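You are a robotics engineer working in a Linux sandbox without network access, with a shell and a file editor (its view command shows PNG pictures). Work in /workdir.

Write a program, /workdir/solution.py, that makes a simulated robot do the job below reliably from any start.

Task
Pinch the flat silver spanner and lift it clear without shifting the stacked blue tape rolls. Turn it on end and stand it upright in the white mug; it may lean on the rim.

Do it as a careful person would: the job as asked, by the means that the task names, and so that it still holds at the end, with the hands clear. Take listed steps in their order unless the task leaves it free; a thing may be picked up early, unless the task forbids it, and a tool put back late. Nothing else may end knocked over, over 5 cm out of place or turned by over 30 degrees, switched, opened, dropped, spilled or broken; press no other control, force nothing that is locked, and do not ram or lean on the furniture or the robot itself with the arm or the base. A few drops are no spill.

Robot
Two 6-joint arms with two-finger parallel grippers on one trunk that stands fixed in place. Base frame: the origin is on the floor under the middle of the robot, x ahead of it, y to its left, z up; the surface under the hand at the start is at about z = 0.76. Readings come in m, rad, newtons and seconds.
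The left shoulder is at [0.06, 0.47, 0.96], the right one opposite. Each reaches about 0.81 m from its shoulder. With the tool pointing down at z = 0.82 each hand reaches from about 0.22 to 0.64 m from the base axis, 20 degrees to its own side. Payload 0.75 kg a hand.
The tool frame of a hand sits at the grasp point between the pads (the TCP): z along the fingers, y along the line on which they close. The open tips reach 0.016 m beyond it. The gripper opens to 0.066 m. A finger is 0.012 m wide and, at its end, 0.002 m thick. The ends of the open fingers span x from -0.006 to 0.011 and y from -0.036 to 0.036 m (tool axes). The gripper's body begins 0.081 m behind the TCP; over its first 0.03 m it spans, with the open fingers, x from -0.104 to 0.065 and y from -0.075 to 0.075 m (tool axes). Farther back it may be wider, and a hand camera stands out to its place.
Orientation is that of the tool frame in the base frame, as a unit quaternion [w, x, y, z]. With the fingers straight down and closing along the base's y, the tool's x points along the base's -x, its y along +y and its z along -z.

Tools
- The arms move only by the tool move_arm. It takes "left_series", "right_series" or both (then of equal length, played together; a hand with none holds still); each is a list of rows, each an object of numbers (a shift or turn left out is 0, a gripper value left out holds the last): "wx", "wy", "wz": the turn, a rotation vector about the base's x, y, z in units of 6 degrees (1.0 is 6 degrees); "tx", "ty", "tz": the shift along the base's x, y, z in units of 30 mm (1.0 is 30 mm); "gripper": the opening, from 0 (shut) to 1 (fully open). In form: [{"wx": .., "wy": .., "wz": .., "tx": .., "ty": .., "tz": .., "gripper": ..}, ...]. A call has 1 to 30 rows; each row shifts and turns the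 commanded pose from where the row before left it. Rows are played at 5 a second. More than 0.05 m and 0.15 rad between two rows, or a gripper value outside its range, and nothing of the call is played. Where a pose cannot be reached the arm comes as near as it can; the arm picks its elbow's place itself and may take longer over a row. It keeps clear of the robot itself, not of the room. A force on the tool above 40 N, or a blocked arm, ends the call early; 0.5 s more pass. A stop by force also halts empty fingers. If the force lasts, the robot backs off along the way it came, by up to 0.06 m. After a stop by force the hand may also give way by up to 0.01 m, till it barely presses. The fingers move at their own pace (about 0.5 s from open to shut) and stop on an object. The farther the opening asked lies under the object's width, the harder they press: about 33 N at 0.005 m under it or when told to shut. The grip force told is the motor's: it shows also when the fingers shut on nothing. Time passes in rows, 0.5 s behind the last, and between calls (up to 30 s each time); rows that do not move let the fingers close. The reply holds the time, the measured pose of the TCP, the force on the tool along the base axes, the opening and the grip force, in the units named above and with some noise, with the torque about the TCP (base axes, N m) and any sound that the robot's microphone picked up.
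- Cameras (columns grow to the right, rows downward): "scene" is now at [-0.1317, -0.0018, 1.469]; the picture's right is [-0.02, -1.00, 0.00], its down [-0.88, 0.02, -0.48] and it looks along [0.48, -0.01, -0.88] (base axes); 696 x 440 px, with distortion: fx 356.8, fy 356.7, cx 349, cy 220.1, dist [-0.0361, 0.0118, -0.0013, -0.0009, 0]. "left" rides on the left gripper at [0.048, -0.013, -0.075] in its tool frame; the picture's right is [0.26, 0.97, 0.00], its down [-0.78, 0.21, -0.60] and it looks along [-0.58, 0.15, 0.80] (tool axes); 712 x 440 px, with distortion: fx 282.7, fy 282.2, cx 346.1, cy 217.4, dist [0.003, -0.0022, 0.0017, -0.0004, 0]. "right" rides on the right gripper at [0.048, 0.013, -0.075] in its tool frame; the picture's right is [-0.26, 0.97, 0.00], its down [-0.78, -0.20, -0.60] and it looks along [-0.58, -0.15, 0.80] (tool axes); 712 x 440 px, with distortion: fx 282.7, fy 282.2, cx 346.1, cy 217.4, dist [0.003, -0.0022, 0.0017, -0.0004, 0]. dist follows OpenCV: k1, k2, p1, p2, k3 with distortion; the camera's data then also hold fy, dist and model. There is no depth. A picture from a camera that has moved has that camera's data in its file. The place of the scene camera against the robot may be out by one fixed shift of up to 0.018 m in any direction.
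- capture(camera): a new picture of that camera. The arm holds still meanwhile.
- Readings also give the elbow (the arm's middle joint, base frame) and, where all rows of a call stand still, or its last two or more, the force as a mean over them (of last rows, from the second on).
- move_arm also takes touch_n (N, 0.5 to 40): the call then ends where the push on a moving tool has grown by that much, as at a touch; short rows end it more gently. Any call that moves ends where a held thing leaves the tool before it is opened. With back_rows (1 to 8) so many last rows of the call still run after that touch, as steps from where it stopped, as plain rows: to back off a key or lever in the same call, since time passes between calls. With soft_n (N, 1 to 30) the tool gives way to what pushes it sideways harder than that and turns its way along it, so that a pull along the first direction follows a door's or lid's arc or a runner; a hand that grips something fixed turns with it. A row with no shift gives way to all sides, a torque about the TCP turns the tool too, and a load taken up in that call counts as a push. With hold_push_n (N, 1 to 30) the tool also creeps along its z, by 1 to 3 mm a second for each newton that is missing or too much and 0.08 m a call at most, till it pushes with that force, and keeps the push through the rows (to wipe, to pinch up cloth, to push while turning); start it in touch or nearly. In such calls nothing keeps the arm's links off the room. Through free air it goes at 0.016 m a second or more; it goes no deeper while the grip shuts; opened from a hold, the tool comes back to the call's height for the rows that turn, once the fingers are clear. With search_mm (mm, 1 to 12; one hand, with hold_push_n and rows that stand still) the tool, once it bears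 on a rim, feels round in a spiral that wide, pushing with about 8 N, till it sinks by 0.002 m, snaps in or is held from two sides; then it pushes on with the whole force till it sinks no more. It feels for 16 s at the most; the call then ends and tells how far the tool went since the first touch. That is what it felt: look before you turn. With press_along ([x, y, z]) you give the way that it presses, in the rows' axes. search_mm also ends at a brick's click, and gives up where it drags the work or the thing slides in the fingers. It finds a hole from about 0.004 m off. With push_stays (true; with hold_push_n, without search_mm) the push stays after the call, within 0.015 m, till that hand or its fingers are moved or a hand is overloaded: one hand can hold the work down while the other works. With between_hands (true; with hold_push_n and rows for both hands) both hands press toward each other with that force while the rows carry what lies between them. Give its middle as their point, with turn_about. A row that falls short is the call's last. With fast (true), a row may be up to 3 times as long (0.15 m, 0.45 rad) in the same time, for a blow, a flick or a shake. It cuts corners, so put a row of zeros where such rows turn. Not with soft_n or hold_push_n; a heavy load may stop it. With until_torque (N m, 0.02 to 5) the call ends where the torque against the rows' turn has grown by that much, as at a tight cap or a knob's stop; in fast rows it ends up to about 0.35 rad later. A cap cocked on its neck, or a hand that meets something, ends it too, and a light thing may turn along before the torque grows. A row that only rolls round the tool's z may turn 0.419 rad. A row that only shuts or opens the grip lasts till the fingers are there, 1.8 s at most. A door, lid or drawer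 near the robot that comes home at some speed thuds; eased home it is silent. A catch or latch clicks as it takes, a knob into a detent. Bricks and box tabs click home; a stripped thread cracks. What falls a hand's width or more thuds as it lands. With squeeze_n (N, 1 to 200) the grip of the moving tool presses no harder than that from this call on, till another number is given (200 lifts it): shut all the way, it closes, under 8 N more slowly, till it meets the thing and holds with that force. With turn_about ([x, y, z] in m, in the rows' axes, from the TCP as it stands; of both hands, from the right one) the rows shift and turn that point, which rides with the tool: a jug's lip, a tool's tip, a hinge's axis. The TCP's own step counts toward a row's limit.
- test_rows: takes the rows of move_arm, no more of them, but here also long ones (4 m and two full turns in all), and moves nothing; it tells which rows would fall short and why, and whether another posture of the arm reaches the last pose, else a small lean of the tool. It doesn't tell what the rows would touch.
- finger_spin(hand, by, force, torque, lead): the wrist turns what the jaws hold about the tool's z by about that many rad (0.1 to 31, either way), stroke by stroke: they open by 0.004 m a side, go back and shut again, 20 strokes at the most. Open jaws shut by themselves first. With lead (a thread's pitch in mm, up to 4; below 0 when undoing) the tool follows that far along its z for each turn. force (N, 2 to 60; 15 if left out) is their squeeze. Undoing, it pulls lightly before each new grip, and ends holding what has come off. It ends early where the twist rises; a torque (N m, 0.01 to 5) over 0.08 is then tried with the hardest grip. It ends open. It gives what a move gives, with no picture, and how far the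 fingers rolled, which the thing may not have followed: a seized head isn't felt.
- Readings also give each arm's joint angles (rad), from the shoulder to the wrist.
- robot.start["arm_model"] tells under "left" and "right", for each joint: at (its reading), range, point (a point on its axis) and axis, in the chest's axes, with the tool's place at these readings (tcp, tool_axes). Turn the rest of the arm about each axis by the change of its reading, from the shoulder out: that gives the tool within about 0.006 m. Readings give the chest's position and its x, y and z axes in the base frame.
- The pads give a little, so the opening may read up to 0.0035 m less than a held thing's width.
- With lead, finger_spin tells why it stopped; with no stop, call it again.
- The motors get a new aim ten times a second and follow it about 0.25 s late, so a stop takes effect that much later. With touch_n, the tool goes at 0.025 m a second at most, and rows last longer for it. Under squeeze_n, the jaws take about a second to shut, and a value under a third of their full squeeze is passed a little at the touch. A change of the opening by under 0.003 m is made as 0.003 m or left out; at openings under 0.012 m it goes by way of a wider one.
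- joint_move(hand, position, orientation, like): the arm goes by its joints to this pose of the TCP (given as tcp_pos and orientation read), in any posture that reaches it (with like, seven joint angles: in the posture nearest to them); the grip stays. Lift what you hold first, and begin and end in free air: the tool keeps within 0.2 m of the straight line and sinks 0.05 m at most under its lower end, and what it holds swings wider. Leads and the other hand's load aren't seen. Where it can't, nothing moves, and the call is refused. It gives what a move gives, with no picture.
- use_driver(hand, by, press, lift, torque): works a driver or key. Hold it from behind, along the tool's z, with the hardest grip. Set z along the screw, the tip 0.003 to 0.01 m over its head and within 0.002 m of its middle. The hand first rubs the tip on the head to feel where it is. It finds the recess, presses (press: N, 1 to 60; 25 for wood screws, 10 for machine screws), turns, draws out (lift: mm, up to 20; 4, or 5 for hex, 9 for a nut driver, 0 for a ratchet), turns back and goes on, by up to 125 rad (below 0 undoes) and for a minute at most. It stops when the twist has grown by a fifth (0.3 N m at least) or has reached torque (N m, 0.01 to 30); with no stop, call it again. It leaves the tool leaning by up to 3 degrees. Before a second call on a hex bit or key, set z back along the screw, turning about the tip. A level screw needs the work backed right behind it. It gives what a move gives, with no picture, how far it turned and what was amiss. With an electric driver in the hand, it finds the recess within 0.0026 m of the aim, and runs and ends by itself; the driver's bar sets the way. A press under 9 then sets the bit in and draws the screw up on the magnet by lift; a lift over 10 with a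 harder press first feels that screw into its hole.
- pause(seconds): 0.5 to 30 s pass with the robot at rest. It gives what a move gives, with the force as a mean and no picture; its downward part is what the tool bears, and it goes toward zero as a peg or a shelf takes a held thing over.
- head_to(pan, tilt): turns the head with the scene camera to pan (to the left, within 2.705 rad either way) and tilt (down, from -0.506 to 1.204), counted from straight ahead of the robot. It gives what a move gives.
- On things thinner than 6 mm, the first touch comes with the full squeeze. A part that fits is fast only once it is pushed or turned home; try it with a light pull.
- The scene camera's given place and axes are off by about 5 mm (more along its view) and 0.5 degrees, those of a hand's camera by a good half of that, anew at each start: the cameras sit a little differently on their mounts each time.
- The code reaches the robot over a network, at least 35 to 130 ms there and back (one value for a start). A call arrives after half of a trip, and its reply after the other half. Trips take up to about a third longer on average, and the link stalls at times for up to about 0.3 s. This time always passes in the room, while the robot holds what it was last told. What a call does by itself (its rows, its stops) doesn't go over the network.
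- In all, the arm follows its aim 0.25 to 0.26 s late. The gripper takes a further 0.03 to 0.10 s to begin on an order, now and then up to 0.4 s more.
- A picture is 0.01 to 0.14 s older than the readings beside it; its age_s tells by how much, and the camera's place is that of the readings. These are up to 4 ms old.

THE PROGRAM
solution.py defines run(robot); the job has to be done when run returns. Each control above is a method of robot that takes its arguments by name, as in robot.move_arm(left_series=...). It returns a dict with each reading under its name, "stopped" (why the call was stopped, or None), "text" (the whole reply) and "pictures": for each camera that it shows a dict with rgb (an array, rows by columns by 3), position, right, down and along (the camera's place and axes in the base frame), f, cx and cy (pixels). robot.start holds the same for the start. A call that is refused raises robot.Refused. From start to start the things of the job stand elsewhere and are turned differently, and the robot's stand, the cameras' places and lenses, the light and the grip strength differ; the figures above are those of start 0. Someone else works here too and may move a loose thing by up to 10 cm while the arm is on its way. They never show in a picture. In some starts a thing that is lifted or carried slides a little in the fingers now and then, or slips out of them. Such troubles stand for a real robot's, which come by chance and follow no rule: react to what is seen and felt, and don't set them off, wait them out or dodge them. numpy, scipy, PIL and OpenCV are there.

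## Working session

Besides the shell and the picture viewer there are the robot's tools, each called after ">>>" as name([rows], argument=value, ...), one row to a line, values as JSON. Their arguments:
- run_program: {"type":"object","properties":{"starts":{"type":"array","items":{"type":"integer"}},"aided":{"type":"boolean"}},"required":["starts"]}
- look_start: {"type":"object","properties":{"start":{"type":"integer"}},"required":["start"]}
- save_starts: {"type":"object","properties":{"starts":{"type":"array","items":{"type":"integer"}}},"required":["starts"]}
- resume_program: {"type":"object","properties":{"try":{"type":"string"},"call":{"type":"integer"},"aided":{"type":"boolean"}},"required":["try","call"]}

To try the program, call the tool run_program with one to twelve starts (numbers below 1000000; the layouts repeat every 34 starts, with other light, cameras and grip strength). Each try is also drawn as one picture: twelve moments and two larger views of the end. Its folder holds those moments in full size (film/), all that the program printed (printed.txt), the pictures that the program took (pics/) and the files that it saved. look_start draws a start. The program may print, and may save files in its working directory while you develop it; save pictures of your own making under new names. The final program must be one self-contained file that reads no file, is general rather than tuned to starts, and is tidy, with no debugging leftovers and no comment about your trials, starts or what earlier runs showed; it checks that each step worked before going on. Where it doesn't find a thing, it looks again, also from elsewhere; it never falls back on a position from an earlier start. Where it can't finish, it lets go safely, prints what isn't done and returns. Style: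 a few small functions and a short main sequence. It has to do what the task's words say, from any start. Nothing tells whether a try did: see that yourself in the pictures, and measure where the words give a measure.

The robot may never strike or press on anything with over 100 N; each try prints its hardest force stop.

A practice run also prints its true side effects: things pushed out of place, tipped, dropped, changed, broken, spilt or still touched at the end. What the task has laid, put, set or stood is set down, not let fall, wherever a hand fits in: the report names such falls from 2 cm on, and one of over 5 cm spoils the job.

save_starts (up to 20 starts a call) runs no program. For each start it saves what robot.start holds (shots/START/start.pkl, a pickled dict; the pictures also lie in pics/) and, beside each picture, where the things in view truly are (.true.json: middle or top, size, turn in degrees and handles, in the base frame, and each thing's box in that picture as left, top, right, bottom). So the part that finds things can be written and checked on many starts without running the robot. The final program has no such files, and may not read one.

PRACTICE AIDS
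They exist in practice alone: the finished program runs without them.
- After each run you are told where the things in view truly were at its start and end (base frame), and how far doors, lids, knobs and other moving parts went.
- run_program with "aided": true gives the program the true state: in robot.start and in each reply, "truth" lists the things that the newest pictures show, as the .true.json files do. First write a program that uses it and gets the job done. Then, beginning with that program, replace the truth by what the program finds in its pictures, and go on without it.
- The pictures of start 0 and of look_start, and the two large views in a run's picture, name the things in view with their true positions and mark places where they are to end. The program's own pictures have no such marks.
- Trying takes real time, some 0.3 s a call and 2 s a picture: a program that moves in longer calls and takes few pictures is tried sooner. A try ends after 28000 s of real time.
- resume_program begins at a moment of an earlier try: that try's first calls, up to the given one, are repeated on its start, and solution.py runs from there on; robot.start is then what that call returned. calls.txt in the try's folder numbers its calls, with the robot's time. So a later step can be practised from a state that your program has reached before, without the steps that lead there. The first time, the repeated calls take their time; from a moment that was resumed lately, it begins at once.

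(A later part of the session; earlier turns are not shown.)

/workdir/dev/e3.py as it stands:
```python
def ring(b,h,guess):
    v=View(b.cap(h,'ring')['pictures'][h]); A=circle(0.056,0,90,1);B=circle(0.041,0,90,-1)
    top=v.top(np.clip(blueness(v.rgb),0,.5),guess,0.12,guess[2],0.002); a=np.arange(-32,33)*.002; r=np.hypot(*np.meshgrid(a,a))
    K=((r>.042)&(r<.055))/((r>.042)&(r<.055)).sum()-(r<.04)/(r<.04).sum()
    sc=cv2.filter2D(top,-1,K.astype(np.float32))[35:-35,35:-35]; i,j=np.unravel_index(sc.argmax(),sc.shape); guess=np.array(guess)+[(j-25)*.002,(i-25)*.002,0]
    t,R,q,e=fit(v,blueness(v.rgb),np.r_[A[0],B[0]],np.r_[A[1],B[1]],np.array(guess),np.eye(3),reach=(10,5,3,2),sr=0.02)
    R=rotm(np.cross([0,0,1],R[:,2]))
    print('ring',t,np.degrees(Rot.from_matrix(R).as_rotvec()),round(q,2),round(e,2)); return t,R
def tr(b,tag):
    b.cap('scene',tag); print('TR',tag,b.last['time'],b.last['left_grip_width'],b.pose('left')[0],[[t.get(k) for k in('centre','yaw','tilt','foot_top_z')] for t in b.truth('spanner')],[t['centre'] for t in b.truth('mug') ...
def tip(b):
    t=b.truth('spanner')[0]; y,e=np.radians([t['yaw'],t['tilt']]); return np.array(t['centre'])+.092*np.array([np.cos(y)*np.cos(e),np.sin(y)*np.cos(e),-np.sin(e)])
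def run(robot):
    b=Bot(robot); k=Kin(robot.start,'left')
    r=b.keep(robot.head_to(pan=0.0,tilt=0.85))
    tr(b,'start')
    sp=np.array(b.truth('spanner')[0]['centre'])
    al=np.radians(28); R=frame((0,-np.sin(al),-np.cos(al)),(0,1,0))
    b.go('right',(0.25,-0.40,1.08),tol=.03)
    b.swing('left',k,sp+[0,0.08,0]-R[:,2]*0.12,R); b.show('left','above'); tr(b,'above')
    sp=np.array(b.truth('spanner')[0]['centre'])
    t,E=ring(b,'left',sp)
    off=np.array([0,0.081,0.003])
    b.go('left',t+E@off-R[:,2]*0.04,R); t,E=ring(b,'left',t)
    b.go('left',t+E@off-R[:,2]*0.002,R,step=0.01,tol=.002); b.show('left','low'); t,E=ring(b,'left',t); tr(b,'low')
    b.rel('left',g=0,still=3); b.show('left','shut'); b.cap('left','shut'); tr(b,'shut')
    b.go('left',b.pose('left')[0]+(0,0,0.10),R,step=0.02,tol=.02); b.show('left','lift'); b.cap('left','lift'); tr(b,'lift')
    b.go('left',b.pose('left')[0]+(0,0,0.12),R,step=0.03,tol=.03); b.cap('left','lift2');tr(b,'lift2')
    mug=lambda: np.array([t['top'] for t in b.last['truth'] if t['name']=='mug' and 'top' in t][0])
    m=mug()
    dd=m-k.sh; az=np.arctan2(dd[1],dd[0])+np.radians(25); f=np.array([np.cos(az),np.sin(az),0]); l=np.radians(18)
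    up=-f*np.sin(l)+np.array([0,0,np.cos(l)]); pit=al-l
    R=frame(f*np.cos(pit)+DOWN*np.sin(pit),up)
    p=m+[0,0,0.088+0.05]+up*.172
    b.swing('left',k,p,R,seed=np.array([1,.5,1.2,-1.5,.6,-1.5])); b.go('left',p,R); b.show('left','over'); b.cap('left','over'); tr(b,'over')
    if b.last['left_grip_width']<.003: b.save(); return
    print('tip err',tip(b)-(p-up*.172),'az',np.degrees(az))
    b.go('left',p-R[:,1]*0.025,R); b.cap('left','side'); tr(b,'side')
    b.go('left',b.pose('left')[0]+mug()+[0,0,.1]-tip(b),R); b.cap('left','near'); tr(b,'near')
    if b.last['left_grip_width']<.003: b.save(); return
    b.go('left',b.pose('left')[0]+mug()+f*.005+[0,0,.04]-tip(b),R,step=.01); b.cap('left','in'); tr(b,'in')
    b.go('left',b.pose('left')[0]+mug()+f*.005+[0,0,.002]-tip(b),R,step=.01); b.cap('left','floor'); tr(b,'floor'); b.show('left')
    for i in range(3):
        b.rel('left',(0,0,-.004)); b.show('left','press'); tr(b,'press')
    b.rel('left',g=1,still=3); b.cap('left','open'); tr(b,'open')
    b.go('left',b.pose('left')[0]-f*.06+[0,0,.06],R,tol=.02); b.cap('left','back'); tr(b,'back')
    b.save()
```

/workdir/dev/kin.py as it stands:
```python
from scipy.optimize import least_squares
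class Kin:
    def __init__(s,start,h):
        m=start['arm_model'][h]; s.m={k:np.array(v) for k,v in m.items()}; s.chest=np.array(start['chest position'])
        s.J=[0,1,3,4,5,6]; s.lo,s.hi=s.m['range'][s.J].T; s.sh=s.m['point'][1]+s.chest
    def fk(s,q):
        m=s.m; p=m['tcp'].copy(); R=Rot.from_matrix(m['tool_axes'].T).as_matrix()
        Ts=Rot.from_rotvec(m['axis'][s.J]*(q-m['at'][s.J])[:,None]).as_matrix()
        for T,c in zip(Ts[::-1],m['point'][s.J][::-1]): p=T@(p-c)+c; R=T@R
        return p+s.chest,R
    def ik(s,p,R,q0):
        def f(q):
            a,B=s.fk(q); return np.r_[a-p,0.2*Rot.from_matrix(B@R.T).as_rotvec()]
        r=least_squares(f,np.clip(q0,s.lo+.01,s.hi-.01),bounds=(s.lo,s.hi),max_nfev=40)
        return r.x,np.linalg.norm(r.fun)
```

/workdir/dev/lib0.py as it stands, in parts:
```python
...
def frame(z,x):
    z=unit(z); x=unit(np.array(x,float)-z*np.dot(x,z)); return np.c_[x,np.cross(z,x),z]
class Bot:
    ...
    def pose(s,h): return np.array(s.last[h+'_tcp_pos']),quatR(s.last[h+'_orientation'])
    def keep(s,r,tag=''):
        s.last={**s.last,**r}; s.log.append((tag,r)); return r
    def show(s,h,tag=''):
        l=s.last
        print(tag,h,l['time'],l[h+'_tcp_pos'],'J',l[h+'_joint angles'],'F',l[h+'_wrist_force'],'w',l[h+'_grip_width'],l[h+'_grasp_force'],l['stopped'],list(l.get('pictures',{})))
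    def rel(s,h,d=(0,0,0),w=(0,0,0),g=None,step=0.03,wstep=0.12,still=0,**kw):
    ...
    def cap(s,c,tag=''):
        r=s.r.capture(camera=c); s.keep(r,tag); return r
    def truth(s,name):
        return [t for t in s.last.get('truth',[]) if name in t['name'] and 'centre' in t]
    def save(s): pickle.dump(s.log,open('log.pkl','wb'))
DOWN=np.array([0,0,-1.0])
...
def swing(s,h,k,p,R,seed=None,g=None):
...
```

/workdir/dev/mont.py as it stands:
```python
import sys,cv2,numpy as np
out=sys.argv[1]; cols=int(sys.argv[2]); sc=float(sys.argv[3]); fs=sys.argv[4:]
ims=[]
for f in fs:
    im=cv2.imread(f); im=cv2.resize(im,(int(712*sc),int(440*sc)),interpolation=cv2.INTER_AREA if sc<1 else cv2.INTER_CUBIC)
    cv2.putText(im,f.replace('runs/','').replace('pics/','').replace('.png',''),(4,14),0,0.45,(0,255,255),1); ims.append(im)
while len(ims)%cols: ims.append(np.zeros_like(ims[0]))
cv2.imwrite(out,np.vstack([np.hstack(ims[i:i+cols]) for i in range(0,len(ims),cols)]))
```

>>> run_program(starts=[1], aided=true)

```text
start 1: the program ran to its end; ended at 43 s after 57 calls; force stops 0; side effects: mug was pushed out of place; picture: runs/010_start1/film.png
truly, at the start (base frame, m): 14 mm spanner middle [0.38, 0.12, 0.812], turned -90.0 degrees; mug top [0.4, -0.1, 0.767], turned -90.0 degrees; mug middle [0.4, -0.118, 0.807], turned -90.0 degrees; masking tape middle [0.38, 0.12, 0.797], turned -90.0 degrees; masking tape middle [0.38, 0.12, 0.772], turned -90.0 degrees; test box switch middle [0.509, 0.1, 0.812], turned to -12.0 degrees (shut -12.0, open 12.0); front test outlet middle [0.517, 0.033, 0.801], slid to -0.0 (shut 0.0, open 0.0); black test button middle [0.54, 0.122, 0.812], slid to -0.0 (shut 0.0, open 0.002); red reset button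 middle [0.54, 0.083, 0.812], slid to -0.0 (shut 0.0, open 0.002); power strip cord middle [0.568, -0.18, 0.772]; twist tie middle [0.578, -0.187, 0.776]; rear test outlet middle [0.571, 0.033, 0.801], slid to -0.0 (shut 0.0, open 0.0); cross screwdriver middle [0.5, 0.32, 0.775], turned -96.0 degrees; power strip switch middle [0.584, -0.332, 0.8], turned to -12.0 degrees (shut -12.0, open 12.0); steel washer middle [0.58, 0.22, 0.761], turned -33.0 degrees; number 4 strip outlet middle [0.56, -0.368, 0.789], slid to -0.0 (shut 0.0, open 0.0)
truly, at the end (base frame, m): 14 mm spanner middle [0.447, -0.11, 0.813], turned -27.0 degrees; mug top [0.352, -0.057, 0.767], turned -80.0 degrees; mug middle [0.355, -0.075, 0.807], turned -80.0 degrees; front test outlet middle [0.517, 0.033, 0.801], slid to -0.0 (shut 0.0, open 0.0); masking tape middle [0.38, 0.121, 0.797], turned -90.0 degrees; masking tape middle [0.38, 0.12, 0.772], turned -90.0 degrees; test box switch middle [0.509, 0.1, 0.812], turned to -12.0 degrees (shut -12.0, open 12.0); rear test outlet middle [0.571, 0.033, 0.801], slid to -0.0 (shut 0.0, open 0.0); power strip cord middle [0.568, -0.18, 0.772]; twist tie middle [0.578, -0.187, 0.776]; power strip switch middle [0.584, -0.332, 0.8], turned to -12.0 degrees (shut -12.0, open 12.0); power strip plug middle [0.615, -0.29, 0.776], turned 104.0 degrees; number 4 strip outlet middle [0.56, -0.368, 0.788], slid to -0.0 (shut 0.0, open 0.0); number 1 strip outlet middle [0.618, -0.36, 0.788], slid to -0.0 (shut 0.0, open 0.0); steel washer middle [0.58, 0.22, 0.761], turned -33.0 degrees; number 5 strip outlet middle [0.571, -0.439, 0.788], slid to -0.0 (shut 0.0, open 0.0)
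truly, parts that move: test box switch turns from -12 (shut) to 12 (open) degrees: -12 at the start, -12 to -12 on the way, -12 at the end; front test outlet slides from 0 (shut) to 0 (open) mm: -0 at the start, -0 to -0 on the way, -0 at the end; black test button slides from 0 (shut) to 2 (open) mm: -0 at the start, -0 to -0 on the way, -0 at the end; red reset button slides from 0 (shut) to 2 (open) mm: -0 at the start, -0 to -0 on the way, -0 at the end; rear test outlet slides from 0 (shut) to 0 (open) mm: -0 at the start, -0 to -0 on the way, -0 at the end; power strip switch turns from -12 (shut) to 12 (open) degrees: -12 at the start, -12 to -12 on the way, -12 at the end; number 4 strip outlet slides from 0 (shut) to 0 (open) mm: -0 at the start, -0 to -0 on the way, -0 at the end; number 5 strip outlet slides from 0 (shut) to 0 (open) mm: -0 at the start, -0 to -0 on the way, -0 at the end
192] F [-1.3, 7.8, 1.6] w 0.017 32.7 None []
TR over 24.4 0.017 [ 0.3555 -0.0714  1.0711] [[[0.425, -0.089, 1.023], -29.0, 148, [0.971, 1.076]]] [[0.4, -0.118, 0.807]] [([0.38, 0.121, 0.797], -90.0)]
tip err [-0.0432  0.0488  0.0692] az -34.176880837696324
  goto left it 2 err [ 0.3284 -0.8402 -0.3817] [0.3 0.2 0.2]
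TR side 26.2 0.017 [ 0.3704 -0.0503  1.0682] [[[0.44, -0.067, 1.02], -28.0, 148, [0.967, 1.073]]] [[0.4, -0.118, 0.807]] [([0.38, 0.121, 0.797], -90.0)]
  goto left it 2 err [1.5121 0.1284 1.1474] [-0.5 -0.3 -0.1]
TR near 28.7 0.017 [ 0.4008 -0.1198  0.9651] [[[0.472, -0.137, 0.919], -28.0, 149, [0.867, 0.971]]] [[0.4, -0.118, 0.807]] [([0.38, 0.121, 0.797], -90.0)]
  goto left it 1 err [ 0.4348  0.831  -2.2835] [ 0.4 -0.2  0.1]
TR in 30.8 0.017 [ 0.403  -0.1218  0.8982] [[[0.475, -0.138, 0.853], -28.0, 148, [0.8, 0.905]]] [[0.4, -0.118, 0.807]] [([0.38, 0.121, 0.797], -90.0)]
  goto left it 4 err [ 4.0755 -0.8629  8.9474] [-0.4 -0.7  0. ]
TR floor 36.0 0.017 [ 0.4051 -0.1241  0.8719] [[[0.479, -0.141, 0.83], -28.0, 151, [0.781, 0.879]]] [[0.4, -0.118, 0.807]] [([0.38, 0.121, 0.797], -90.0)]
 left 36.0 [0.4051, -0.1241, 0.8719] J [1.211, 0.949, 0.0, 1.276, -2.138, 0.745, -0.747] F [9.2, -7.5, 17.7] w 0.017 32.8 None ['scene']
press left 36.9 [0.405, -0.124, 0.8719] J [1.211, 0.949, 0.0, 1.276, -2.138, 0.745, -0.747] F [6.8, -1.7, 21.5] w 0.017 33.2 None []
TR press 36.9 0.017 [ 0.405  -0.124   0.8719] [[[0.479, -0.141, 0.83], -28.0, 151, [0.781, 0.879]]] [[0.4, -0.118, 0.808]] [([0.38, 0.121, 0.797], -90.0)]
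press left 37.7 [0.405, -0.1242, 0.8719] J [1.211, 0.949, 0.0, 1.276, -2.14, 0.745, -0.747] F [2.0, 9.4, 26.6] w 0.017 33.1 None []
TR press 37.7 0.017 [ 0.405  -0.1242  0.8719] [[[0.478, -0.141, 0.83], -28.0, 151, [0.781, 0.879]]] [[0.4, -0.118, 0.808]] [([0.38, 0.121, 0.797], -90.0)]
press left 38.5 [0.4049, -0.1243, 0.8719] J [1.211, 0.951, 0.0, 1.276, -2.145, 0.747, -0.747] F [-2.9, 20.2, 31.1] w 0.017 32.8 None []
TR press 38.5 0.017 [ 0.4049 -0.1243  0.8719] [[[0.478, -0.141, 0.83], -28.0, 151, [0.781, 0.879]]] [[0.4, -0.118, 0.807]] [([0.38, 0.121, 0.797], -90.0)]
TR open 40.4 0.066 [ 0.3888 -0.1345  0.8713] [[[0.478, -0.142, 0.823], -27.0, 128, [0.756, 0.89]]] [[0.398, -0.113, 0.813]] [([0.38, 0.121, 0.797], -90.0)]
  goto left it 2 err [ -2.6616   1.195  -16.2   ] [1.2 1.3 0.1]
TR back 42.9 0.066 [ 0.3365 -0.0996  0.9151] [[[0.447, -0.11, 0.813], -27.0, 146, [0.757, 0.869]]] [[0.355, -0.075, 0.807]] [([0.38, 0.121, 0.797], -90.0)]
```

```bash
cd /workdir; head -22 runs/010_start1/printed.txt; P=runs/010_start1/pics;  python3 dev/mont.py m0.png 2 0.8 $(ls $P/*left.png | head -9 | tail -6)
```

```text
TR start 1.2 0.066 [0.3327 0.1221 1.0404] [[[0.38, 0.12, 0.812], -90.0, 2, [0.807, 0.818]]] [[0.4, -0.118, 0.807]] [([0.38, 0.12, 0.797], -90.0)]
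  goto right it 1 err [5.2 3.4 4.8] [ 0.8  0.  -0. ]
  swing [52. 17. 71.  0. 93. 52.] [ 21.   5. 117.  34.  53. -89.] 6.375140715833076e-14
   -> [ 20.   7. 115.  33.  55. -88.]
above left 8.2 [0.3772, 0.2563, 0.9137] J [0.356, 0.12, 0.0, 2.014, 0.581, 0.963, -1.541] F [14.3, -6.7, -2.2] w 0.066 0.0 None []
TR above 8.2 0.066 [0.3772 0.2563 0.9137] [[[0.38, 0.12, 0.812], -90.0, 2, [0.807, 0.818]]] [[0.4, -0.118, 0.807]] [([0.38, 0.12, 0.797], -90.0)]
ring [0.3748 0.1223 0.7978] [2.2048 0.1915 0.    ] 0.73 0.22
  goto left it 2 err [-1.5874 -0.0349 -1.4706] [-0.2  0.  -0.2]
ring [0.3717 0.1168 0.7988] [ 1.7835 -0.0103  0.    ] 0.69 0.46
  goto left it 2 err [-0.4473  0.3467 -0.9217] [ 0.3 -0.   0.3]
low left 12.8 [0.3713, 0.199, 0.8052] J [0.52, 0.389, 0.0, 2.07, 0.815, 0.585, -1.717] F [-9.2, 7.0, 5.2] w 0.066 0.0 None []
ring [0.3711 0.1179 0.8018] [ 1.4808 -6.9101  0.    ] 0.24 0.83
TR low 12.8 0.066 [0.3713 0.199  0.8052] [[[0.38, 0.12, 0.812], -90.0, 2, [0.807, 0.818]]] [[0.4, -0.118, 0.807]] [([0.38, 0.12, 0.797], -90.0)]
shut left 14.7 [0.3718, 0.1985, 0.8055] J [0.522, 0.389, 0.0, 2.066, 0.813, 0.585, -1.712] F [-9.2, 4.6, 2.2] w 0.017 32.9 None []
TR shut 14.7 0.017 [0.3718 0.1985 0.8055] [[[0.379, 0.12, 0.812], -89.0, 2, [0.807, 0.818]]] [[0.4, -0.118, 0.807]] [([0.38, 0.12, 0.797], -90.0)]
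  goto left it 1 err [ -2.4   0.4 -16.7] [1.1 1.4 0.1]
lift left 16.4 [0.3694, 0.1989, 0.8888] J [0.522, 0.202, 0.0, 1.991, 0.586, 0.812, -1.422] F [0.0, 0.1, -10.9] w 0.017 33.6 None []
TR lift 16.4 0.017 [0.3694 0.1989 0.8888] [[[0.369, 0.129, 0.857], -93.0, 32, [0.804, 0.911]]] [[0.4, -0.118, 0.807]] [([0.38, 0.121, 0.797], -90.0)]
  goto left it 1 err [ 5.3 -3.8  0.5] [-0.1  0.2 -0.4]
TR lift2 18.0 0.017 [0.3747 0.1951 1.0093] [[[0.371, 0.128, 0.976], -94.0, 34, [0.919, 1.032]]] [[0.4, -0.118, 0.807]] [([0.38, 0.121, 0.797], -90.0)]
  swing [ 30.   3. 101.  27.  64. -70.] [  73.   23.   89. -101.   39.  -68.] 1.7211589896573645e-12
   -> [ 72.  21.  89. -96.  35. -75.]
```

View /workdir/m0.png

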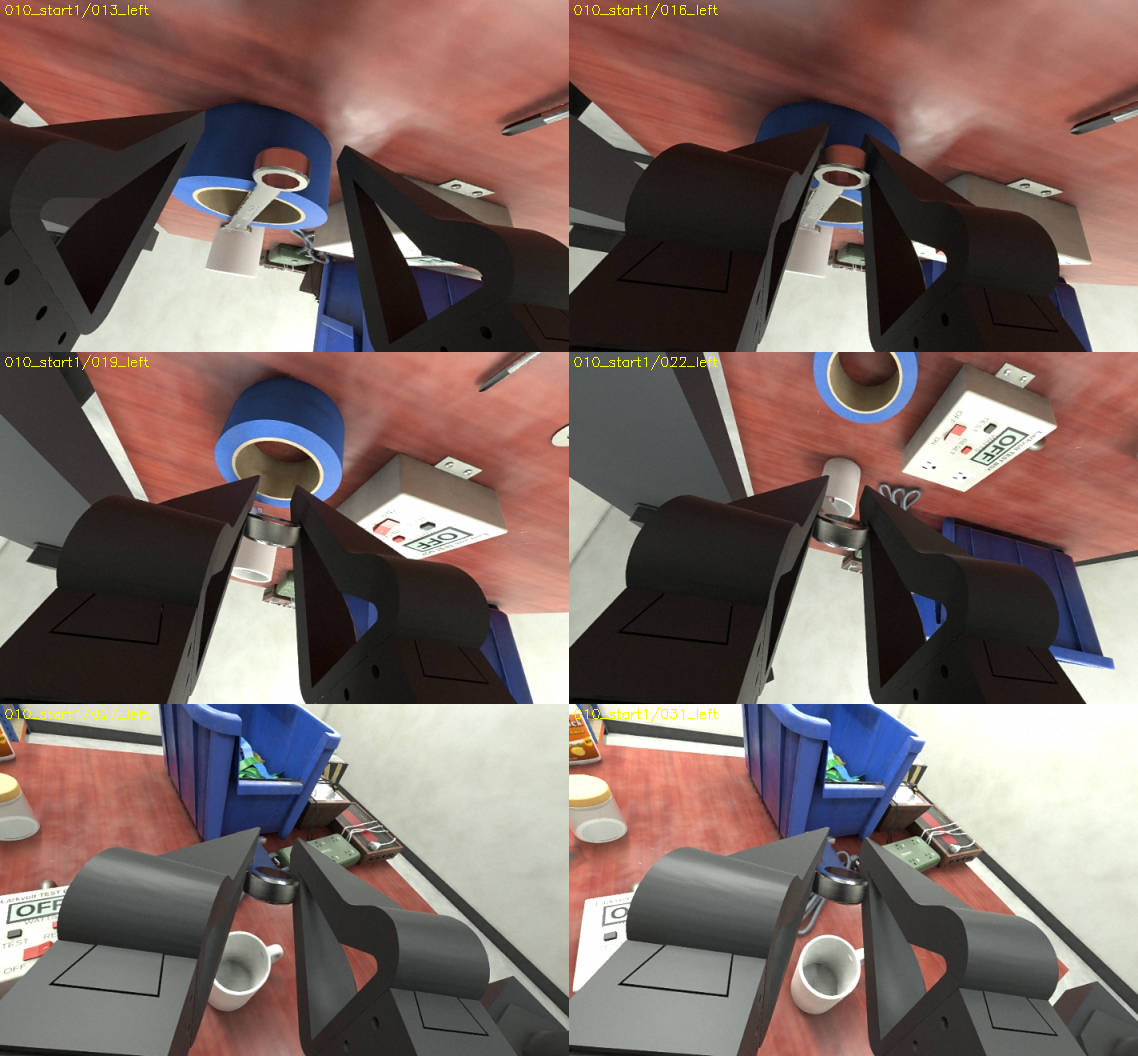

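```bash
cd /workdir; python3 - <<'E'
s=open('dev/e3.py').read()
s=s[:s.index('def run(robot)')]+'''
def run(robot):
    b=Bot(robot); k=Kin(robot.start,'left')
    r=b.keep(robot.head_to(pan=0.0,tilt=0.85))
    tr(b,'start')
    sp=np.array(b.truth('spanner')[0]['centre'])
    R=frame((0,0,-1),(0,1,0))
    b.go('right',(0.25,-0.40,1.08),tol=.03); tr(b,'right')
    b.go('left',sp+[0,0,0.09],R,g=.6,tol=.01); tr(b,'above')
    sp=np.array(b.truth('spanner')[0]['centre'])
    t,E=ring(b,'left',sp)
    b.go('left',t+[0,0,0.04],R); t,E=ring(b,'left',t); tr(b,'mid')
    b.go('left',t+[0,0,0.006],R,step=0.01,tol=.002); t,E=ring(b,'left',t); tr(b,'low')
    b.rel('left',g=0,still=3); b.show('left','shut'); b.cap('left','shut'); tr(b,'shut')
    b.go('left',b.pose('left')[0]+(0,0,0.10),R,step=0.02,tol=.02); b.cap('left','lift'); tr(b,'lift')
    b.go('left',b.pose('left')[0]+(0,0,0.10),R,step=0.03,tol=.03); b.cap('left','lift2');tr(b,'lift2')
    mug=lambda: np.array(b.truth('mug')[0]['centre'])+[0,.018,-.04]
    m=mug()
    dd=m-k.sh; az=np.arctan2(dd[1],dd[0])+np.radians(25); f=np.array([np.cos(az),np.sin(az),0])
    R2=frame(f+DOWN*.15,-DOWN)
    p=m+[0,0,0.088+0.05+.1]-f*.06
    b.swing('left',k,p,R2,seed=np.array([1,.5,1.2,-1.5,.6,-1.5])); b.cap('left','over'); tr(b,'over')
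    b.go('left',p+f*.03,R2); b.cap('left','over'); tr(b,'over2')
    b.go('left',p+f*.03-[0,0,.03],R2); b.cap('left','over'); tr(b,'over3')
    if b.last['left_grip_width']<.003: b.save(); return
    q=np.array([sp[0]-.02,sp[1]+.19,.76])
    b.swing('left',k,q+[0,0,.2],R,seed=np.array([.5,.4,1.4,0,1,-1])); b.cap('left','back'); tr(b,'back')
    b.go('left',q+[0,0,.04],R); b.cap('left','down'); tr(b,'down')
    if b.last['left_grip_width']<.003: b.save(); return
    r=b.rel('left',(0,0,-.04),step=.004,touch_n=4); b.show('left','touch'); tr(b,'touch')
    b.rel('left',g=.6,still=3); tr(b,'open')
    z=b.pose('left')[0][2]
    b.go('left',b.pose('left')[0]+[0,0,.03],R); b.go('left',b.pose('left')[0]+[0,.05,0],R); b.cap('left','regrip')
    r=b.rel('left',(0,0,-.05),step=.004,touch_n=4); b.show('left','touch'); tr(b,'touch')
    b.rel('left',g=0,still=3); b.show('left','shut'); b.cap('left','shut'); tr(b,'shut')
    b.go('left',b.pose('left')[0]+(0,0,0.15),R,step=0.02,tol=.02); b.cap('left','lift'); tr(b,'lift')
    b.save()
'''
s=s.replace("tag,b.last['time'],","tag,b.last['time'],").replace("for k in('centre','yaw','tilt','foot_top_z')","for k in('centre','yaw','tilt')")
open('dev/e4.py','w').write(s)
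E
cat dev/lib0.py dev/vis0.py dev/kin.py dev/e4.py > solution.py
```

```text
(no output)
```

>>> run_program(starts=[1,2,3,4], aided=true)

```text
start 1: the program ran to its end; ended at 48 s after 59 calls; force stops 0; side effects: none; picture: runs/011_start1/film.png
truly, at the start (base frame, m): 14 mm spanner middle [0.38, 0.12, 0.812], turned -90.0 degrees; mug top [0.4, -0.1, 0.767], turned -90.0 degrees; mug middle [0.4, -0.118, 0.807], turned -90.0 degrees; masking tape middle [0.38, 0.12, 0.797], turned -90.0 degrees; masking tape middle [0.38, 0.12, 0.772], turned -90.0 degrees; test box switch middle [0.509, 0.1, 0.812], turned to -12.0 degrees (shut -12.0, open 12.0); front test outlet middle [0.517, 0.033, 0.801], slid to -0.0 (shut 0.0, open 0.0); black test button middle [0.54, 0.122, 0.812], slid to -0.0 (shut 0.0, open 0.002); red reset button middle [0.54, 0.083, 0.812], slid to -0.0 (shut 0.0, open 0.002); power strip cord middle [0.568, -0.18, 0.772]; twist tie middle [0.578, -0.187, 0.776]; rear test outlet middle [0.571, 0.033, 0.801], slid to -0.0 (shut 0.0, open 0.0); cross screwdriver middle [0.5, 0.32, 0.775], turned -96.0 degrees; power strip switch middle [0.584, -0.332, 0.8], turned to -12.0 degrees (shut -12.0, open 12.0); steel washer middle [0.58, 0.22, 0.761], turned -33.0 degrees; number 4 strip outlet middle [0.56, -0.368, 0.789], slid to -0.0 (shut 0.0, open 0.0)
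truly, at the end (base frame, m): 14 mm spanner middle [0.365, 0.31, 0.764], turned -89.0 degrees; mug top [0.4, -0.1, 0.767], turned -90.0 degrees; cross screwdriver middle [0.5, 0.32, 0.775], turned -96.0 degrees; masking tape middle [0.381, 0.12, 0.797], turned -90.0 degrees; masking tape middle [0.38, 0.12, 0.772], turned -90.0 degrees; marker pen middle [0.58, 0.45, 0.769], turned -10.0 degrees; steel nut middle [0.6, 0.29, 0.764], turned -59.0 degrees; steel washer middle [0.58, 0.22, 0.761], turned -33.0 degrees; test box switch middle [0.509, 0.1, 0.812], turned to -12.0 degrees (shut -12.0, open 12.0); steel washer middle [0.635, 0.32, 0.761], turned -81.0 degrees; steel nut middle [0.625, 0.25, 0.764], turned -33.0 degrees; hook bin middle [0.62, 0.575, 0.822], turned -90.0 degrees; front test outlet middle [0.517, 0.033, 0.801], slid to -0.0 (shut 0.0, open 0.0); flashlight middle [0.71, 0.4, 0.782], turned -78.0 degrees; rear test outlet middle [0.571, 0.033, 0.801], slid to -0.0 (shut 0.0, open 0.0); number 4 strip outlet middle [0.56, -0.368, 0.789], slid to -0.0 (shut 0.0, open 0.0)
truly, parts that move: test box switch turns from -12 (shut) to 12 (open) degrees: -12 at the start, -12 to -12 on the way, -12 at the end; front test outlet slides from 0 (shut) to 0 (open) mm: -0 at the start, -0 to -0 on the way, -0 at the end; black test button slides from 0 (shut) to 2 (open) mm: -0 at the start, -0 to -0 on the way, -0 at the end; red reset button slides from 0 (shut) to 2 (open) mm: -0 at the start, -0 to -0 on the way, -0 at the end; rear test outlet slides from 0 (shut) to 0 (open) mm: -0 at the start, -0 to -0 on the way, -0 at the end; power strip switch turns from -12 (shut) to 12 (open) degrees: -12 at the start, -12 to -12 on the way, -12 at the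 end; number 4 strip outlet slides from 0 (shut) to 0 (open) mm: -0 at the start, -0 to -0 on the way, -0 at the end; number 5 strip outlet slides from 0 (shut) to 0 (open) mm: -0 at the start, -0 to -0 on the way, -0 at the end
, 170.0, 81]] [[0.4, -0.118, 0.807]] [([0.381, 0.12, 0.797], -90.0)]
  goto left it 2 err [2.1192 0.6475 1.5   ] [ 0.1 -0.3  0.4]
TR over3 26.0 0.0102 [ 0.3773 -0.0825  0.9765] [[[0.387, -0.067, 0.976], 168.0, 81]] [[0.4, -0.118, 0.807]] [([0.381, 0.12, 0.797], -90.0)]
  swing [  71.   35.   89. -118.   43.  -48.] [ 28.  -0. 110.  -0.  70. -62.] 5.3982557352435563e-14
   -> [ 29.   1. 110.  -1.  71. -61.]
TR back 31.8 0.0096 [0.3595 0.3085 0.9537] [[[0.359, 0.306, 0.963], -87.0, 1]] [] [([0.381, 0.12, 0.797], -90.0)]
  goto left it 3 err [ 0.6  0.5 -1.2] [ 0.2  0.  -0.2]
TR down 35.3 0.0081 [0.3606 0.3105 0.7988] [[[0.362, 0.309, 0.815], -86.0, 3]] [[0.4, -0.118, 0.807]] [([0.381, 0.12, 0.797], -90.0)]
STOP stopped in row 5 (left hand): the force on the tool changed by as much as was asked; the commanded pose now lies on the row's line, as far along as the tool got
touch left 36.9 [0.3602, 0.3106, 0.7886] J [0.489, 0.337, 0.0, 2.135, -0.005, 0.679, -1.08] F [-0.1, 1.5, -4.4] w 0.0081 32.7 stopped in row 5 (left hand): the force on the tool changed by as much as was asked; the commanded pose now lies on the row's line, as far along as the tool got []
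TR touch 36.9 0.0081 [0.3602 0.3106 0.7886] [[[0.362, 0.31, 0.804], -86.0, 3]] [[0.4, -0.118, 0.807]] [([0.381, 0.12, 0.797], -90.0)]
TR open 38.5 0.04 [0.36   0.3103 0.7887] [[[0.365, 0.31, 0.764], -89.0, 1]] [[0.4, -0.118, 0.807]] [([0.381, 0.12, 0.797], -90.0)]
  goto left it 2 err [-0.6  0.   0.1] [0.1 0.1 0. ]
  goto left it 2 err [-0.3 -0.1  0.5] [-0.2 -0.1 -0.1]
STOP stopped in row 4 (left hand): the force on the tool changed by as much as was asked; the commanded pose now lies on the row's line, as far along as the tool got
touch left 43.5 [0.3611, 0.3595, 0.8181] J [0.351, 0.197, 0.0, 2.22, 0.002, 0.7, -1.225] F [3.2, -1.7, -2.6] w 0.04 0.2 stopped in row 4 (left hand): the force on the tool changed by as much as was asked; the commanded pose now lies on the row's line, as far along as the tool got []
TR touch 43.5 0.04 [0.3611 0.3595 0.8181] [[[0.365, 0.31, 0.764], -89.0, 1]] [] [([0.381, 0.12, 0.797], -90.0)]
shut left 45.1 [0.3604, 0.3601, 0.818] J [0.351, 0.197, 0.0, 2.22, 0.0, 0.707, -1.225] F [0.5, -0.5, -1.4] w 0.0 25.7 None []
TR shut 45.1 0.0 [0.3604 0.3601 0.818 ] [[[0.365, 0.31, 0.764], -89.0, 1]] [] [([0.381, 0.12, 0.797], -90.0)]
  goto left it 1 err [-1.5  0.8 -8.4] [0.4 1.2 0. ]
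TR lift 47.4 0.0 [0.3589 0.3609 0.9596] [[[0.365, 0.31, 0.764], -89.0, 1]] [] [([0.381, 0.12, 0.797], -90.0)]

start 2: the program ran to its end; ended at 51 s after 60 calls; force stops 0; side effects: none; picture: runs/011_start2/film.png
truly, at the start (base frame, m): 14 mm spanner middle [0.38, 0.22, 0.812], turned -90.0 degrees; mug top [0.4, 0.0, 0.767], turned -90.0 degrees; masking tape middle [0.38, 0.22, 0.797], turned -90.0 degrees; mug middle [0.4, -0.018, 0.807], turned -90.0 degrees; masking tape middle [0.38, 0.22, 0.772], turned -90.0 degrees; test box switch middle [0.509, 0.2, 0.812], turned to -12.0 degrees (shut -12.0, open 12.0); cross screwdriver middle [0.5, 0.42, 0.775], turned -96.0 degrees; steel washer middle [0.58, 0.32, 0.761], turned -33.0 degrees; front test outlet middle [0.517, 0.133, 0.801], slid to -0.0 (shut 0.0, open 0.0); steel nut middle [0.6, 0.39, 0.764], turned -59.0 degrees; steel nut middle [0.625, 0.35, 0.764], turned -33.0 degrees; rear test outlet middle [0.571, 0.133, 0.801], slid to -0.0 (shut 0.0, open 0.0); steel washer middle [0.635, 0.42, 0.761], turned -81.0 degrees; marker pen middle [0.58, 0.55, 0.769], turned -10.0 degrees; power strip cord middle [0.568, -0.08, 0.772]; twist tie middle [0.578, -0.087, 0.776]
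truly, at the end (base frame, m): 14 mm spanner middle [0.357, 0.41, 0.764], turned -88.0 degrees; mug top [0.4, 0.0, 0.767], turned -90.0 degrees; cross screwdriver middle [0.5, 0.42, 0.775], turned -96.0 degrees; masking tape middle [0.38, 0.22, 0.797], turned -90.0 degrees; masking tape middle [0.38, 0.22, 0.772], turned -90.0 degrees; marker pen middle [0.58, 0.55, 0.769], turned -10.0 degrees; steel nut middle [0.6, 0.39, 0.764], turned -59.0 degrees; steel washer middle [0.58, 0.32, 0.761], turned -33.0 degrees; test box switch middle [0.509, 0.2, 0.812], turned to -12.0 degrees (shut -12.0, open 12.0); steel washer middle [0.635, 0.42, 0.761], turned -81.0 degrees; steel nut middle [0.625, 0.35, 0.764], turned -33.0 degrees; hook bin middle [0.62, 0.675, 0.822], turned -90.0 degrees; front test outlet middle [0.517, 0.133, 0.801], slid to -0.0 (shut 0.0, open 0.0); flashlight middle [0.71, 0.5, 0.782], turned -78.0 degrees; rear test outlet middle [0.571, 0.133, 0.801], slid to -0.0 (shut 0.0, open 0.0); hour button middle [0.554, -0.495, 0.786], slid to -0.0 (shut 0.0, open 0.002)
truly, parts that move: test box switch turns from -12 (shut) to 12 (open) degrees: -12 at the start, -12 to -12 on the way, -12 at the end; front test outlet slides from 0 (shut) to 0 (open) mm: -0 at the start, -0 to -0 on the way, -0 at the end; rear test outlet slides from 0 (shut) to 0 (open) mm: -0 at the start, -0 to -0 on the way, -0 at the end; number 5 strip outlet slides from 0 (shut) to 0 (open) mm: -0 at the start, -0 to -0 on the way, -0 at the end; black test button slides from 0 (shut) to 2 (open) mm: -0 at the start, -0 to -0 on the way, -0 at the end; red reset button slides from 0 (shut) to 2 (open) mm: -0 at the start, -0 to -0 on the way, -0 at the end; power strip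 switch turns from -12 (shut) to 12 (open) degrees: -12 at the start, -12 to -12 on the way, -12 at the end; number 4 strip outlet slides from 0 (shut) to 0 (open) mm: -0 at the start, -0 to -0 on the way, -0 at the end
 1.005], 155.0, 81]] [[0.4, -0.018, 0.807]] [([0.38, 0.22, 0.797], -90.0)]
  goto left it 2 err [ 0.313   0.4097 -0.6   ] [ 0.1 -0.3 -0.1]
TR over3 28.0 0.0103 [0.3741 0.015  0.9744] [[[0.361, 0.011, 0.973], 152.0, 81]] [[0.4, -0.018, 0.807]] [([0.38, 0.22, 0.797], -90.0)]
  swing [  69.   23.  112. -125.   50.  -37.] [ 11.  -7. 117.  -0.  69. -79.] 7.329707981886485e-12
   -> [ 12.  -5. 116.  -1.  71. -78.]
TR back 34.8 0.0103 [0.3615 0.4105 0.9578] [[[0.363, 0.41, 0.963], -90.0, 3]] [] [([0.38, 0.22, 0.797], -90.0)]
  goto left it 3 err [-1.5  0.3 -2. ] [0.  0.3 0. ]
TR down 38.4 0.0103 [0.3585 0.4103 0.798 ] [[[0.36, 0.41, 0.803], -90.0, 2]] [[0.4, -0.018, 0.807]] [([0.38, 0.22, 0.797], -90.0)]
STOP stopped in row 3 (left hand): the force on the tool changed by as much as was asked; the commanded pose now lies on the row's line, as far along as the tool got
touch left 39.8 [0.3572, 0.4101, 0.7918] J [0.199, 0.251, 0.0, 2.271, 0.0, 0.637, -1.374] F [0.0, 0.9, -6.2] w 0.0103 27.7 stopped in row 3 (left hand): the force on the tool changed by as much as was asked; the commanded pose now lies on the row's line, as far along as the tool got []
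TR touch 39.8 0.0103 [0.3572 0.4101 0.7918] [[[0.358, 0.409, 0.797], -90.0, 3]] [[0.4, -0.018, 0.807]] [([0.38, 0.22, 0.797], -90.0)]
TR open 42.0 0.0393 [0.3572 0.4096 0.7918] [[[0.357, 0.41, 0.764], -88.0, 1]] [[0.4, -0.018, 0.807]] [([0.38, 0.22, 0.797], -90.0)]
  goto left it 2 err [0.2 0.1 0. ] [ 0.2  0.3 -0.2]
  goto left it 2 err [0.1 0.7 1. ] [-0.4 -0.2  0.2]
STOP stopped in row 4 (left hand): the force on the tool changed by as much as was asked; the commanded pose now lies on the row's line, as far along as the tool got
touch left 47.1 [0.3587, 0.4607, 0.8211] J [0.028, 0.138, 0.0, 2.299, 0.009, 0.686, -1.546] F [0.3, 1.1, -2.3] w 0.0393 0.1 stopped in row 4 (left hand): the force on the tool changed by as much as was asked; the commanded pose now lies on the row's line, as far along as the tool got []
TR touch 47.1 0.0393 [0.3587 0.4607 0.8211] [[[0.357, 0.41, 0.764], -88.0, 1]] [] [([0.38, 0.22, 0.797], -90.0)]
shut left 48.8 [0.3577, 0.4611, 0.821] J [0.026, 0.138, 0.0, 2.299, 0.009, 0.691, -1.548] F [-0.7, -1.2, -3.6] w 0.0 20.9 None []
TR shut 48.8 0.0 [0.3577 0.4611 0.821 ] [[[0.357, 0.41, 0.764], -88.0, 1]] [] [([0.38, 0.22, 0.797], -90.0)]
  goto left it 1 err [-1.7  0.4 -8.2] [ 0.1  0.9 -0.3]
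TR lift 51.2 0.0 [0.356  0.4615 0.9628] [[[0.357, 0.41, 0.764], -88.0, 1]] [] [([0.38, 0.22, 0.797], -90.0)]

start 3: the program ran to its end; ended at 52 s after 60 calls; force stops 0; side effects: none; picture: runs/011_start3/film.png
truly, at the start (base frame, m): 14 mm spanner middle [0.38, 0.17, 0.812], turned -90.0 degrees; mug top [0.4, -0.05, 0.767], turned -90.0 degrees; masking tape middle [0.38, 0.17, 0.797], turned -90.0 degrees; masking tape middle [0.38, 0.17, 0.772], turned -90.0 degrees; mug middle [0.4, -0.068, 0.807], turned -90.0 degrees; test box switch middle [0.509, 0.15, 0.812], turned to -12.0 degrees (shut -12.0, open 12.0); black test button middle [0.54, 0.172, 0.812], slid to -0.0 (shut 0.0, open 0.002); red reset button middle [0.54, 0.133, 0.812], slid to -0.0 (shut 0.0, open 0.002); front test outlet middle [0.517, 0.083, 0.801], slid to -0.0 (shut 0.0, open 0.0); rear test outlet middle [0.571, 0.083, 0.801], slid to -0.0 (shut 0.0, open 0.0); cross screwdriver middle [0.5, 0.37, 0.775], turned -96.0 degrees; steel washer middle [0.58, 0.27, 0.761], turned -33.0 degrees; power strip cord middle [0.568, -0.13, 0.772]; twist tie middle [0.578, -0.137, 0.776]; steel nut middle [0.6, 0.34, 0.764], turned -59.0 degrees; steel nut middle [0.625, 0.3, 0.764], turned -33.0 degrees
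truly, at the end (base frame, m): 14 mm spanner middle [0.358, 0.352, 0.764], turned -86.0 degrees; mug top [0.4, -0.05, 0.767], turned -90.0 degrees; cross screwdriver middle [0.5, 0.37, 0.775], turned -96.0 degrees; masking tape middle [0.38, 0.17, 0.797], turned -90.0 degrees; masking tape middle [0.38, 0.17, 0.772], turned -90.0 degrees; marker pen middle [0.58, 0.5, 0.769], turned -10.0 degrees; steel nut middle [0.6, 0.34, 0.764], turned -59.0 degrees; steel washer middle [0.58, 0.27, 0.761], turned -33.0 degrees; test box switch middle [0.509, 0.15, 0.812], turned to -12.0 degrees (shut -12.0, open 12.0); steel washer middle [0.635, 0.37, 0.761], turned -81.0 degrees; steel nut middle [0.625, 0.3, 0.764], turned -33.0 degrees; hook bin middle [0.62, 0.625, 0.822], turned -90.0 degrees; front test outlet middle [0.517, 0.083, 0.801], slid to -0.0 (shut 0.0, open 0.0); flashlight middle [0.71, 0.45, 0.782], turned -78.0 degrees; rear test outlet middle [0.571, 0.083, 0.801], slid to -0.0 (shut 0.0, open 0.0); number 5 strip outlet middle [0.571, -0.389, 0.789], slid to -0.0 (shut 0.0, open 0.0)
truly, parts that move: test box switch turns from -12 (shut) to 12 (open) degrees: -12 at the start, -12 to -12 on the way, -12 at the end; black test button slides from 0 (shut) to 2 (open) mm: -0 at the start, -0 to -0 on the way, -0 at the end; red reset button slides from 0 (shut) to 2 (open) mm: -0 at the start, -0 to -0 on the way, -0 at the end; front test outlet slides from 0 (shut) to 0 (open) mm: -0 at the start, -0 to -0 on the way, -0 at the end; rear test outlet slides from 0 (shut) to 0 (open) mm: -0 at the start, -0 to -0 on the way, -0 at the end; number 5 strip outlet slides from 0 (shut) to 0 (open) mm: -0 at the start, -0 to -0 on the way, -0 at the end;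 number 4 strip outlet slides from 0 (shut) to 0 (open) mm: -0 at the start, -0 to -0 on the way, -0 at the end; power strip switch turns from -12 (shut) to 12 (open) degrees: -12 at the start, -12 to -12 on the way, -12 at the end
35.0, 89]] [[0.4, -0.068, 0.807]] [([0.38, 0.17, 0.797], -90.0)]
  goto left it 2 err [ 0.3922 -0.116   0.7   ] [-0.3 -0.1  0.2]
TR over3 27.6 0.011 [ 0.3749 -0.0343  0.9757] [[[0.364, -0.031, 0.957], -134.0, 89]] [[0.4, -0.068, 0.807]] [([0.38, 0.17, 0.797], -90.0)]
  swing [  70.   28.  101. -122.   46.  -41.] [ 20.  -4. 114.  -0.  70. -70.] 5.004403471909575e-13
   -> [ 21.  -3. 114.  -1.  70. -69.]
TR back 33.9 0.0108 [0.3616 0.3616 0.955 ] [[[0.36, 0.35, 0.955], -87.0, 21]] [] [([0.38, 0.17, 0.797], -90.0)]
  goto left it 4 err [-0.6 -0.4 -1.5] [0.4 0.1 0. ]
TR down 38.9 0.0108 [0.3594 0.3596 0.7985] [[[0.36, 0.351, 0.798], -86.0, 20]] [[0.4, -0.068, 0.807]] [([0.38, 0.17, 0.797], -90.0)]
STOP stopped in row 3 (left hand): the force on the tool changed by as much as was asked; the commanded pose now lies on the row's line, as far along as the tool got
touch left 40.4 [0.3583, 0.3597, 0.7943] J [0.36, 0.276, 0.0, 2.215, -0.014, 0.665, -1.201] F [-0.3, 1.2, -4.9] w 0.0108 32.8 stopped in row 3 (left hand): the force on the tool changed by as much as was asked; the commanded pose now lies on the row's line, as far along as the tool got []
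TR touch 40.4 0.0108 [0.3583 0.3597 0.7943] [[[0.359, 0.351, 0.794], -86.0, 20]] [[0.4, -0.068, 0.807]] [([0.38, 0.17, 0.797], -90.0)]
TR open 42.1 0.0396 [0.3586 0.3596 0.7945] [[[0.358, 0.352, 0.764], -86.0, 1]] [[0.4, -0.068, 0.807]] [([0.38, 0.17, 0.797], -90.0)]
  goto left it 2 err [-0.9 -1.   0.7] [ 0.1  0.1 -0.2]
  goto left it 2 err [0.4 0.7 1. ] [-0.2  0.   0. ]
STOP stopped in row 4 (left hand): the force on the tool changed by as much as was asked; the commanded pose now lies on the row's line, as far along as the tool got
touch left 47.4 [0.3596, 0.4099, 0.8248] J [0.195, 0.145, 0.0, 2.267, 0.003, 0.71, -1.375] F [0.2, 0.2, -1.3] w 0.0396 0.1 stopped in row 4 (left hand): the force on the tool changed by as much as was asked; the commanded pose now lies on the row's line, as far along as the tool got []
TR touch 47.4 0.0396 [0.3596 0.4099 0.8248] [[[0.358, 0.352, 0.764], -86.0, 1]] [] [([0.38, 0.17, 0.797], -90.0)]
shut left 49.1 [0.3591, 0.4107, 0.8244] J [0.195, 0.145, 0.0, 2.269, 0.0, 0.71, -1.374] F [7.8, -1.1, -1.4] w 0.0 25.6 None []
TR shut 49.1 0.0 [0.3591 0.4107 0.8244] [[[0.358, 0.352, 0.764], -86.0, 1]] [] [([0.38, 0.17, 0.797], -90.0)]
  goto left it 1 err [ 0.1  0.6 -7.1] [0.  1.  0.2]
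TR lift 51.6 0.0 [0.3592 0.4113 0.9673] [[[0.358, 0.352, 0.764], -86.0, 1]] [] [([0.38, 0.17, 0.797], -90.0)]

start 4: the program ran to its end; ended at 50 s after 62 calls; force stops 0; side effects: none; picture: runs/011_start4/film.png
truly, at the start (base frame, m): 14 mm spanner middle [0.38, 0.12, 0.812], turned -90.0 degrees; mug top [0.4, -0.1, 0.767], turned -90.0 degrees; masking tape middle [0.38, 0.12, 0.797], turned -90.0 degrees; masking tape middle [0.38, 0.12, 0.772], turned -90.0 degrees; test box switch middle [0.509, 0.1, 0.812], turned to -12.0 degrees (shut -12.0, open 12.0); black test button middle [0.54, 0.122, 0.812], slid to -0.0 (shut 0.0, open 0.002); cross screwdriver middle [0.5, 0.32, 0.775], turned -96.0 degrees; mug middle [0.4, -0.118, 0.807], turned -90.0 degrees; front test outlet middle [0.517, 0.033, 0.801], slid to -0.0 (shut 0.0, open 0.0); steel washer middle [0.58, 0.22, 0.761], turned -33.0 degrees; rear test outlet middle [0.571, 0.033, 0.801], slid to -0.0 (shut 0.0, open 0.0); steel nut middle [0.6, 0.29, 0.764], turned -59.0 degrees; steel nut middle [0.625, 0.25, 0.764], turned -33.0 degrees; steel washer middle [0.635, 0.32, 0.761], turned -81.0 degrees; marker pen middle [0.58, 0.45, 0.769], turned -10.0 degrees; power strip cord middle [0.568, -0.18, 0.772]
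truly, at the end (base frame, m): 14 mm spanner middle [0.363, 0.311, 0.764], turned -94.0 degrees; mug top [0.4, -0.1, 0.767], turned -90.0 degrees; cross screwdriver middle [0.5, 0.32, 0.775], turned -96.0 degrees; masking tape middle [0.38, 0.12, 0.797], turned -90.0 degrees; marker pen middle [0.58, 0.45, 0.769], turned -10.0 degrees; masking tape middle [0.38, 0.12, 0.772], turned -90.0 degrees; steel nut middle [0.6, 0.29, 0.764], turned -59.0 degrees; steel washer middle [0.58, 0.22, 0.761], turned -33.0 degrees; test box switch middle [0.509, 0.1, 0.812], turned to -12.0 degrees (shut -12.0, open 12.0); steel washer middle [0.635, 0.32, 0.761], turned -81.0 degrees; steel nut middle [0.625, 0.25, 0.764], turned -33.0 degrees; hook bin middle [0.62, 0.575, 0.822], turned -90.0 degrees; flashlight middle [0.71, 0.4, 0.782], turned -78.0 degrees; front test outlet middle [0.517, 0.033, 0.801], slid to -0.0 (shut 0.0, open 0.0); rear test outlet middle [0.571, 0.033, 0.801], slid to -0.0 (shut 0.0, open 0.0); number 4 strip outlet middle [0.56, -0.368, 0.789], slid to -0.0 (shut 0.0, open 0.0)
truly, parts that move: test box switch turns from -12 (shut) to 12 (open) degrees: -12 at the start, -12 to -12 on the way, -12 at the end; black test button slides from 0 (shut) to 2 (open) mm: -0 at the start, -0 to -0 on the way, -0 at the end; front test outlet slides from 0 (shut) to 0 (open) mm: -0 at the start, -0 to -0 on the way, -0 at the end; rear test outlet slides from 0 (shut) to 0 (open) mm: -0 at the start, -0 to -0 on the way, -0 at the end; number 4 strip outlet slides from 0 (shut) to 0 (open) mm: -0 at the start, -0 to -0 on the way, -0 at the end; red reset button slides from 0 (shut) to 2 (open) mm: -0 at the start, -0 to -0 on the way, -0 at the end; number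 5 strip outlet slides from 0 (shut) to 0 (open) mm: -0 at the start, -0 to -0 on the way, -0 at the end; power strip switch turns from -12 (shut) to 12 (open) degrees: -12 at the start, -12 to -12 on the way, -12 at the end
07], 124.0, 81]] [[0.4, -0.118, 0.807]] [([0.38, 0.12, 0.797], -90.0)]
  goto left it 2 err [1.0183 0.5462 0.2   ] [0.  0.  0.3]
TR over3 27.9 0.011 [ 0.3762 -0.0826  0.9752] [[[0.367, -0.093, 0.977], 126.0, 81]] [[0.4, -0.118, 0.807]] [([0.38, 0.12, 0.797], -90.0)]
  swing [  71.   35.   89. -118.   43.  -48.] [ 28.  -0. 110.  -0.  70. -62.] 5.281962699247599e-14
   -> [ 29.   2. 109.  -1.  71. -61.]
TR back 33.7 0.0106 [0.3619 0.3088 0.9534] [[[0.365, 0.309, 0.954], -93.0, 9]] [] [([0.38, 0.12, 0.797], -90.0)]
  goto left it 3 err [ 1.7  0.3 -0.9] [0.2 0.  0.3]
TR down 37.2 0.0106 [0.3617 0.3103 0.7991] [[[0.364, 0.309, 0.8], -93.0, 6]] [[0.4, -0.118, 0.807]] [([0.38, 0.12, 0.797], -90.0)]
STOP stopped in row 4 (left hand): the force on the tool changed by as much as was asked; the commanded pose now lies on the row's line, as far along as the tool got
touch left 38.8 [0.3604, 0.3112, 0.7878] J [0.489, 0.342, 0.0, 2.129, -0.005, 0.686, -1.073] F [-1.5, 2.2, -5.6] w 0.0106 33.0 stopped in row 4 (left hand): the force on the tool changed by as much as was asked; the commanded pose now lies on the row's line, as far along as the tool got []
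TR touch 38.8 0.0106 [0.3604 0.3112 0.7878] [[[0.362, 0.309, 0.789], -93.0, 7]] [[0.4, -0.118, 0.807]] [([0.38, 0.12, 0.797], -90.0)]
TR open 40.5 0.0398 [0.3609 0.3116 0.7881] [[[0.363, 0.311, 0.764], -94.0, 1]] [[0.4, -0.118, 0.807]] [([0.38, 0.12, 0.797], -90.0)]
  goto left it 2 err [-0.3 -0.7  1.1] [-0.1 -0.1 -0.3]
  goto left it 2 err [0.4 1.3 1.4] [-0.2 -0.1  0. ]
STOP stopped in row 3 (left hand): the force on the tool changed by as much as was asked; the commanded pose now lies on the row's line, as far along as the tool got
touch left 45.4 [0.3634, 0.3618, 0.8197] J [0.34, 0.199, 0.0, 2.21, 0.005, 0.714, -1.234] F [3.9, -2.4, -2.8] w 0.0398 0.0 stopped in row 3 (left hand): the force on the tool changed by as much as was asked; the commanded pose now lies on the row's line, as far along as the tool got []
TR touch 45.4 0.0398 [0.3634 0.3618 0.8197] [[[0.363, 0.311, 0.764], -94.0, 1]] [] [([0.38, 0.12, 0.797], -90.0)]
shut left 47.1 [0.3626, 0.3624, 0.8196] J [0.34, 0.199, 0.0, 2.21, 0.003, 0.719, -1.234] F [-0.8, -0.3, -0.9] w 0.0 25.9 None []
TR shut 47.1 0.0 [0.3626 0.3624 0.8196] [[[0.363, 0.311, 0.764], -94.0, 1]] [] [([0.38, 0.12, 0.797], -90.0)]
  goto left it 1 err [-0.3  0.9 -9.3] [0.3 1.  0. ]
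TR lift 49.4 0.0 [0.3623 0.3633 0.9603] [[[0.363, 0.311, 0.764], -94.0, 1]] [] [([0.38, 0.12, 0.797], -90.0)]
```

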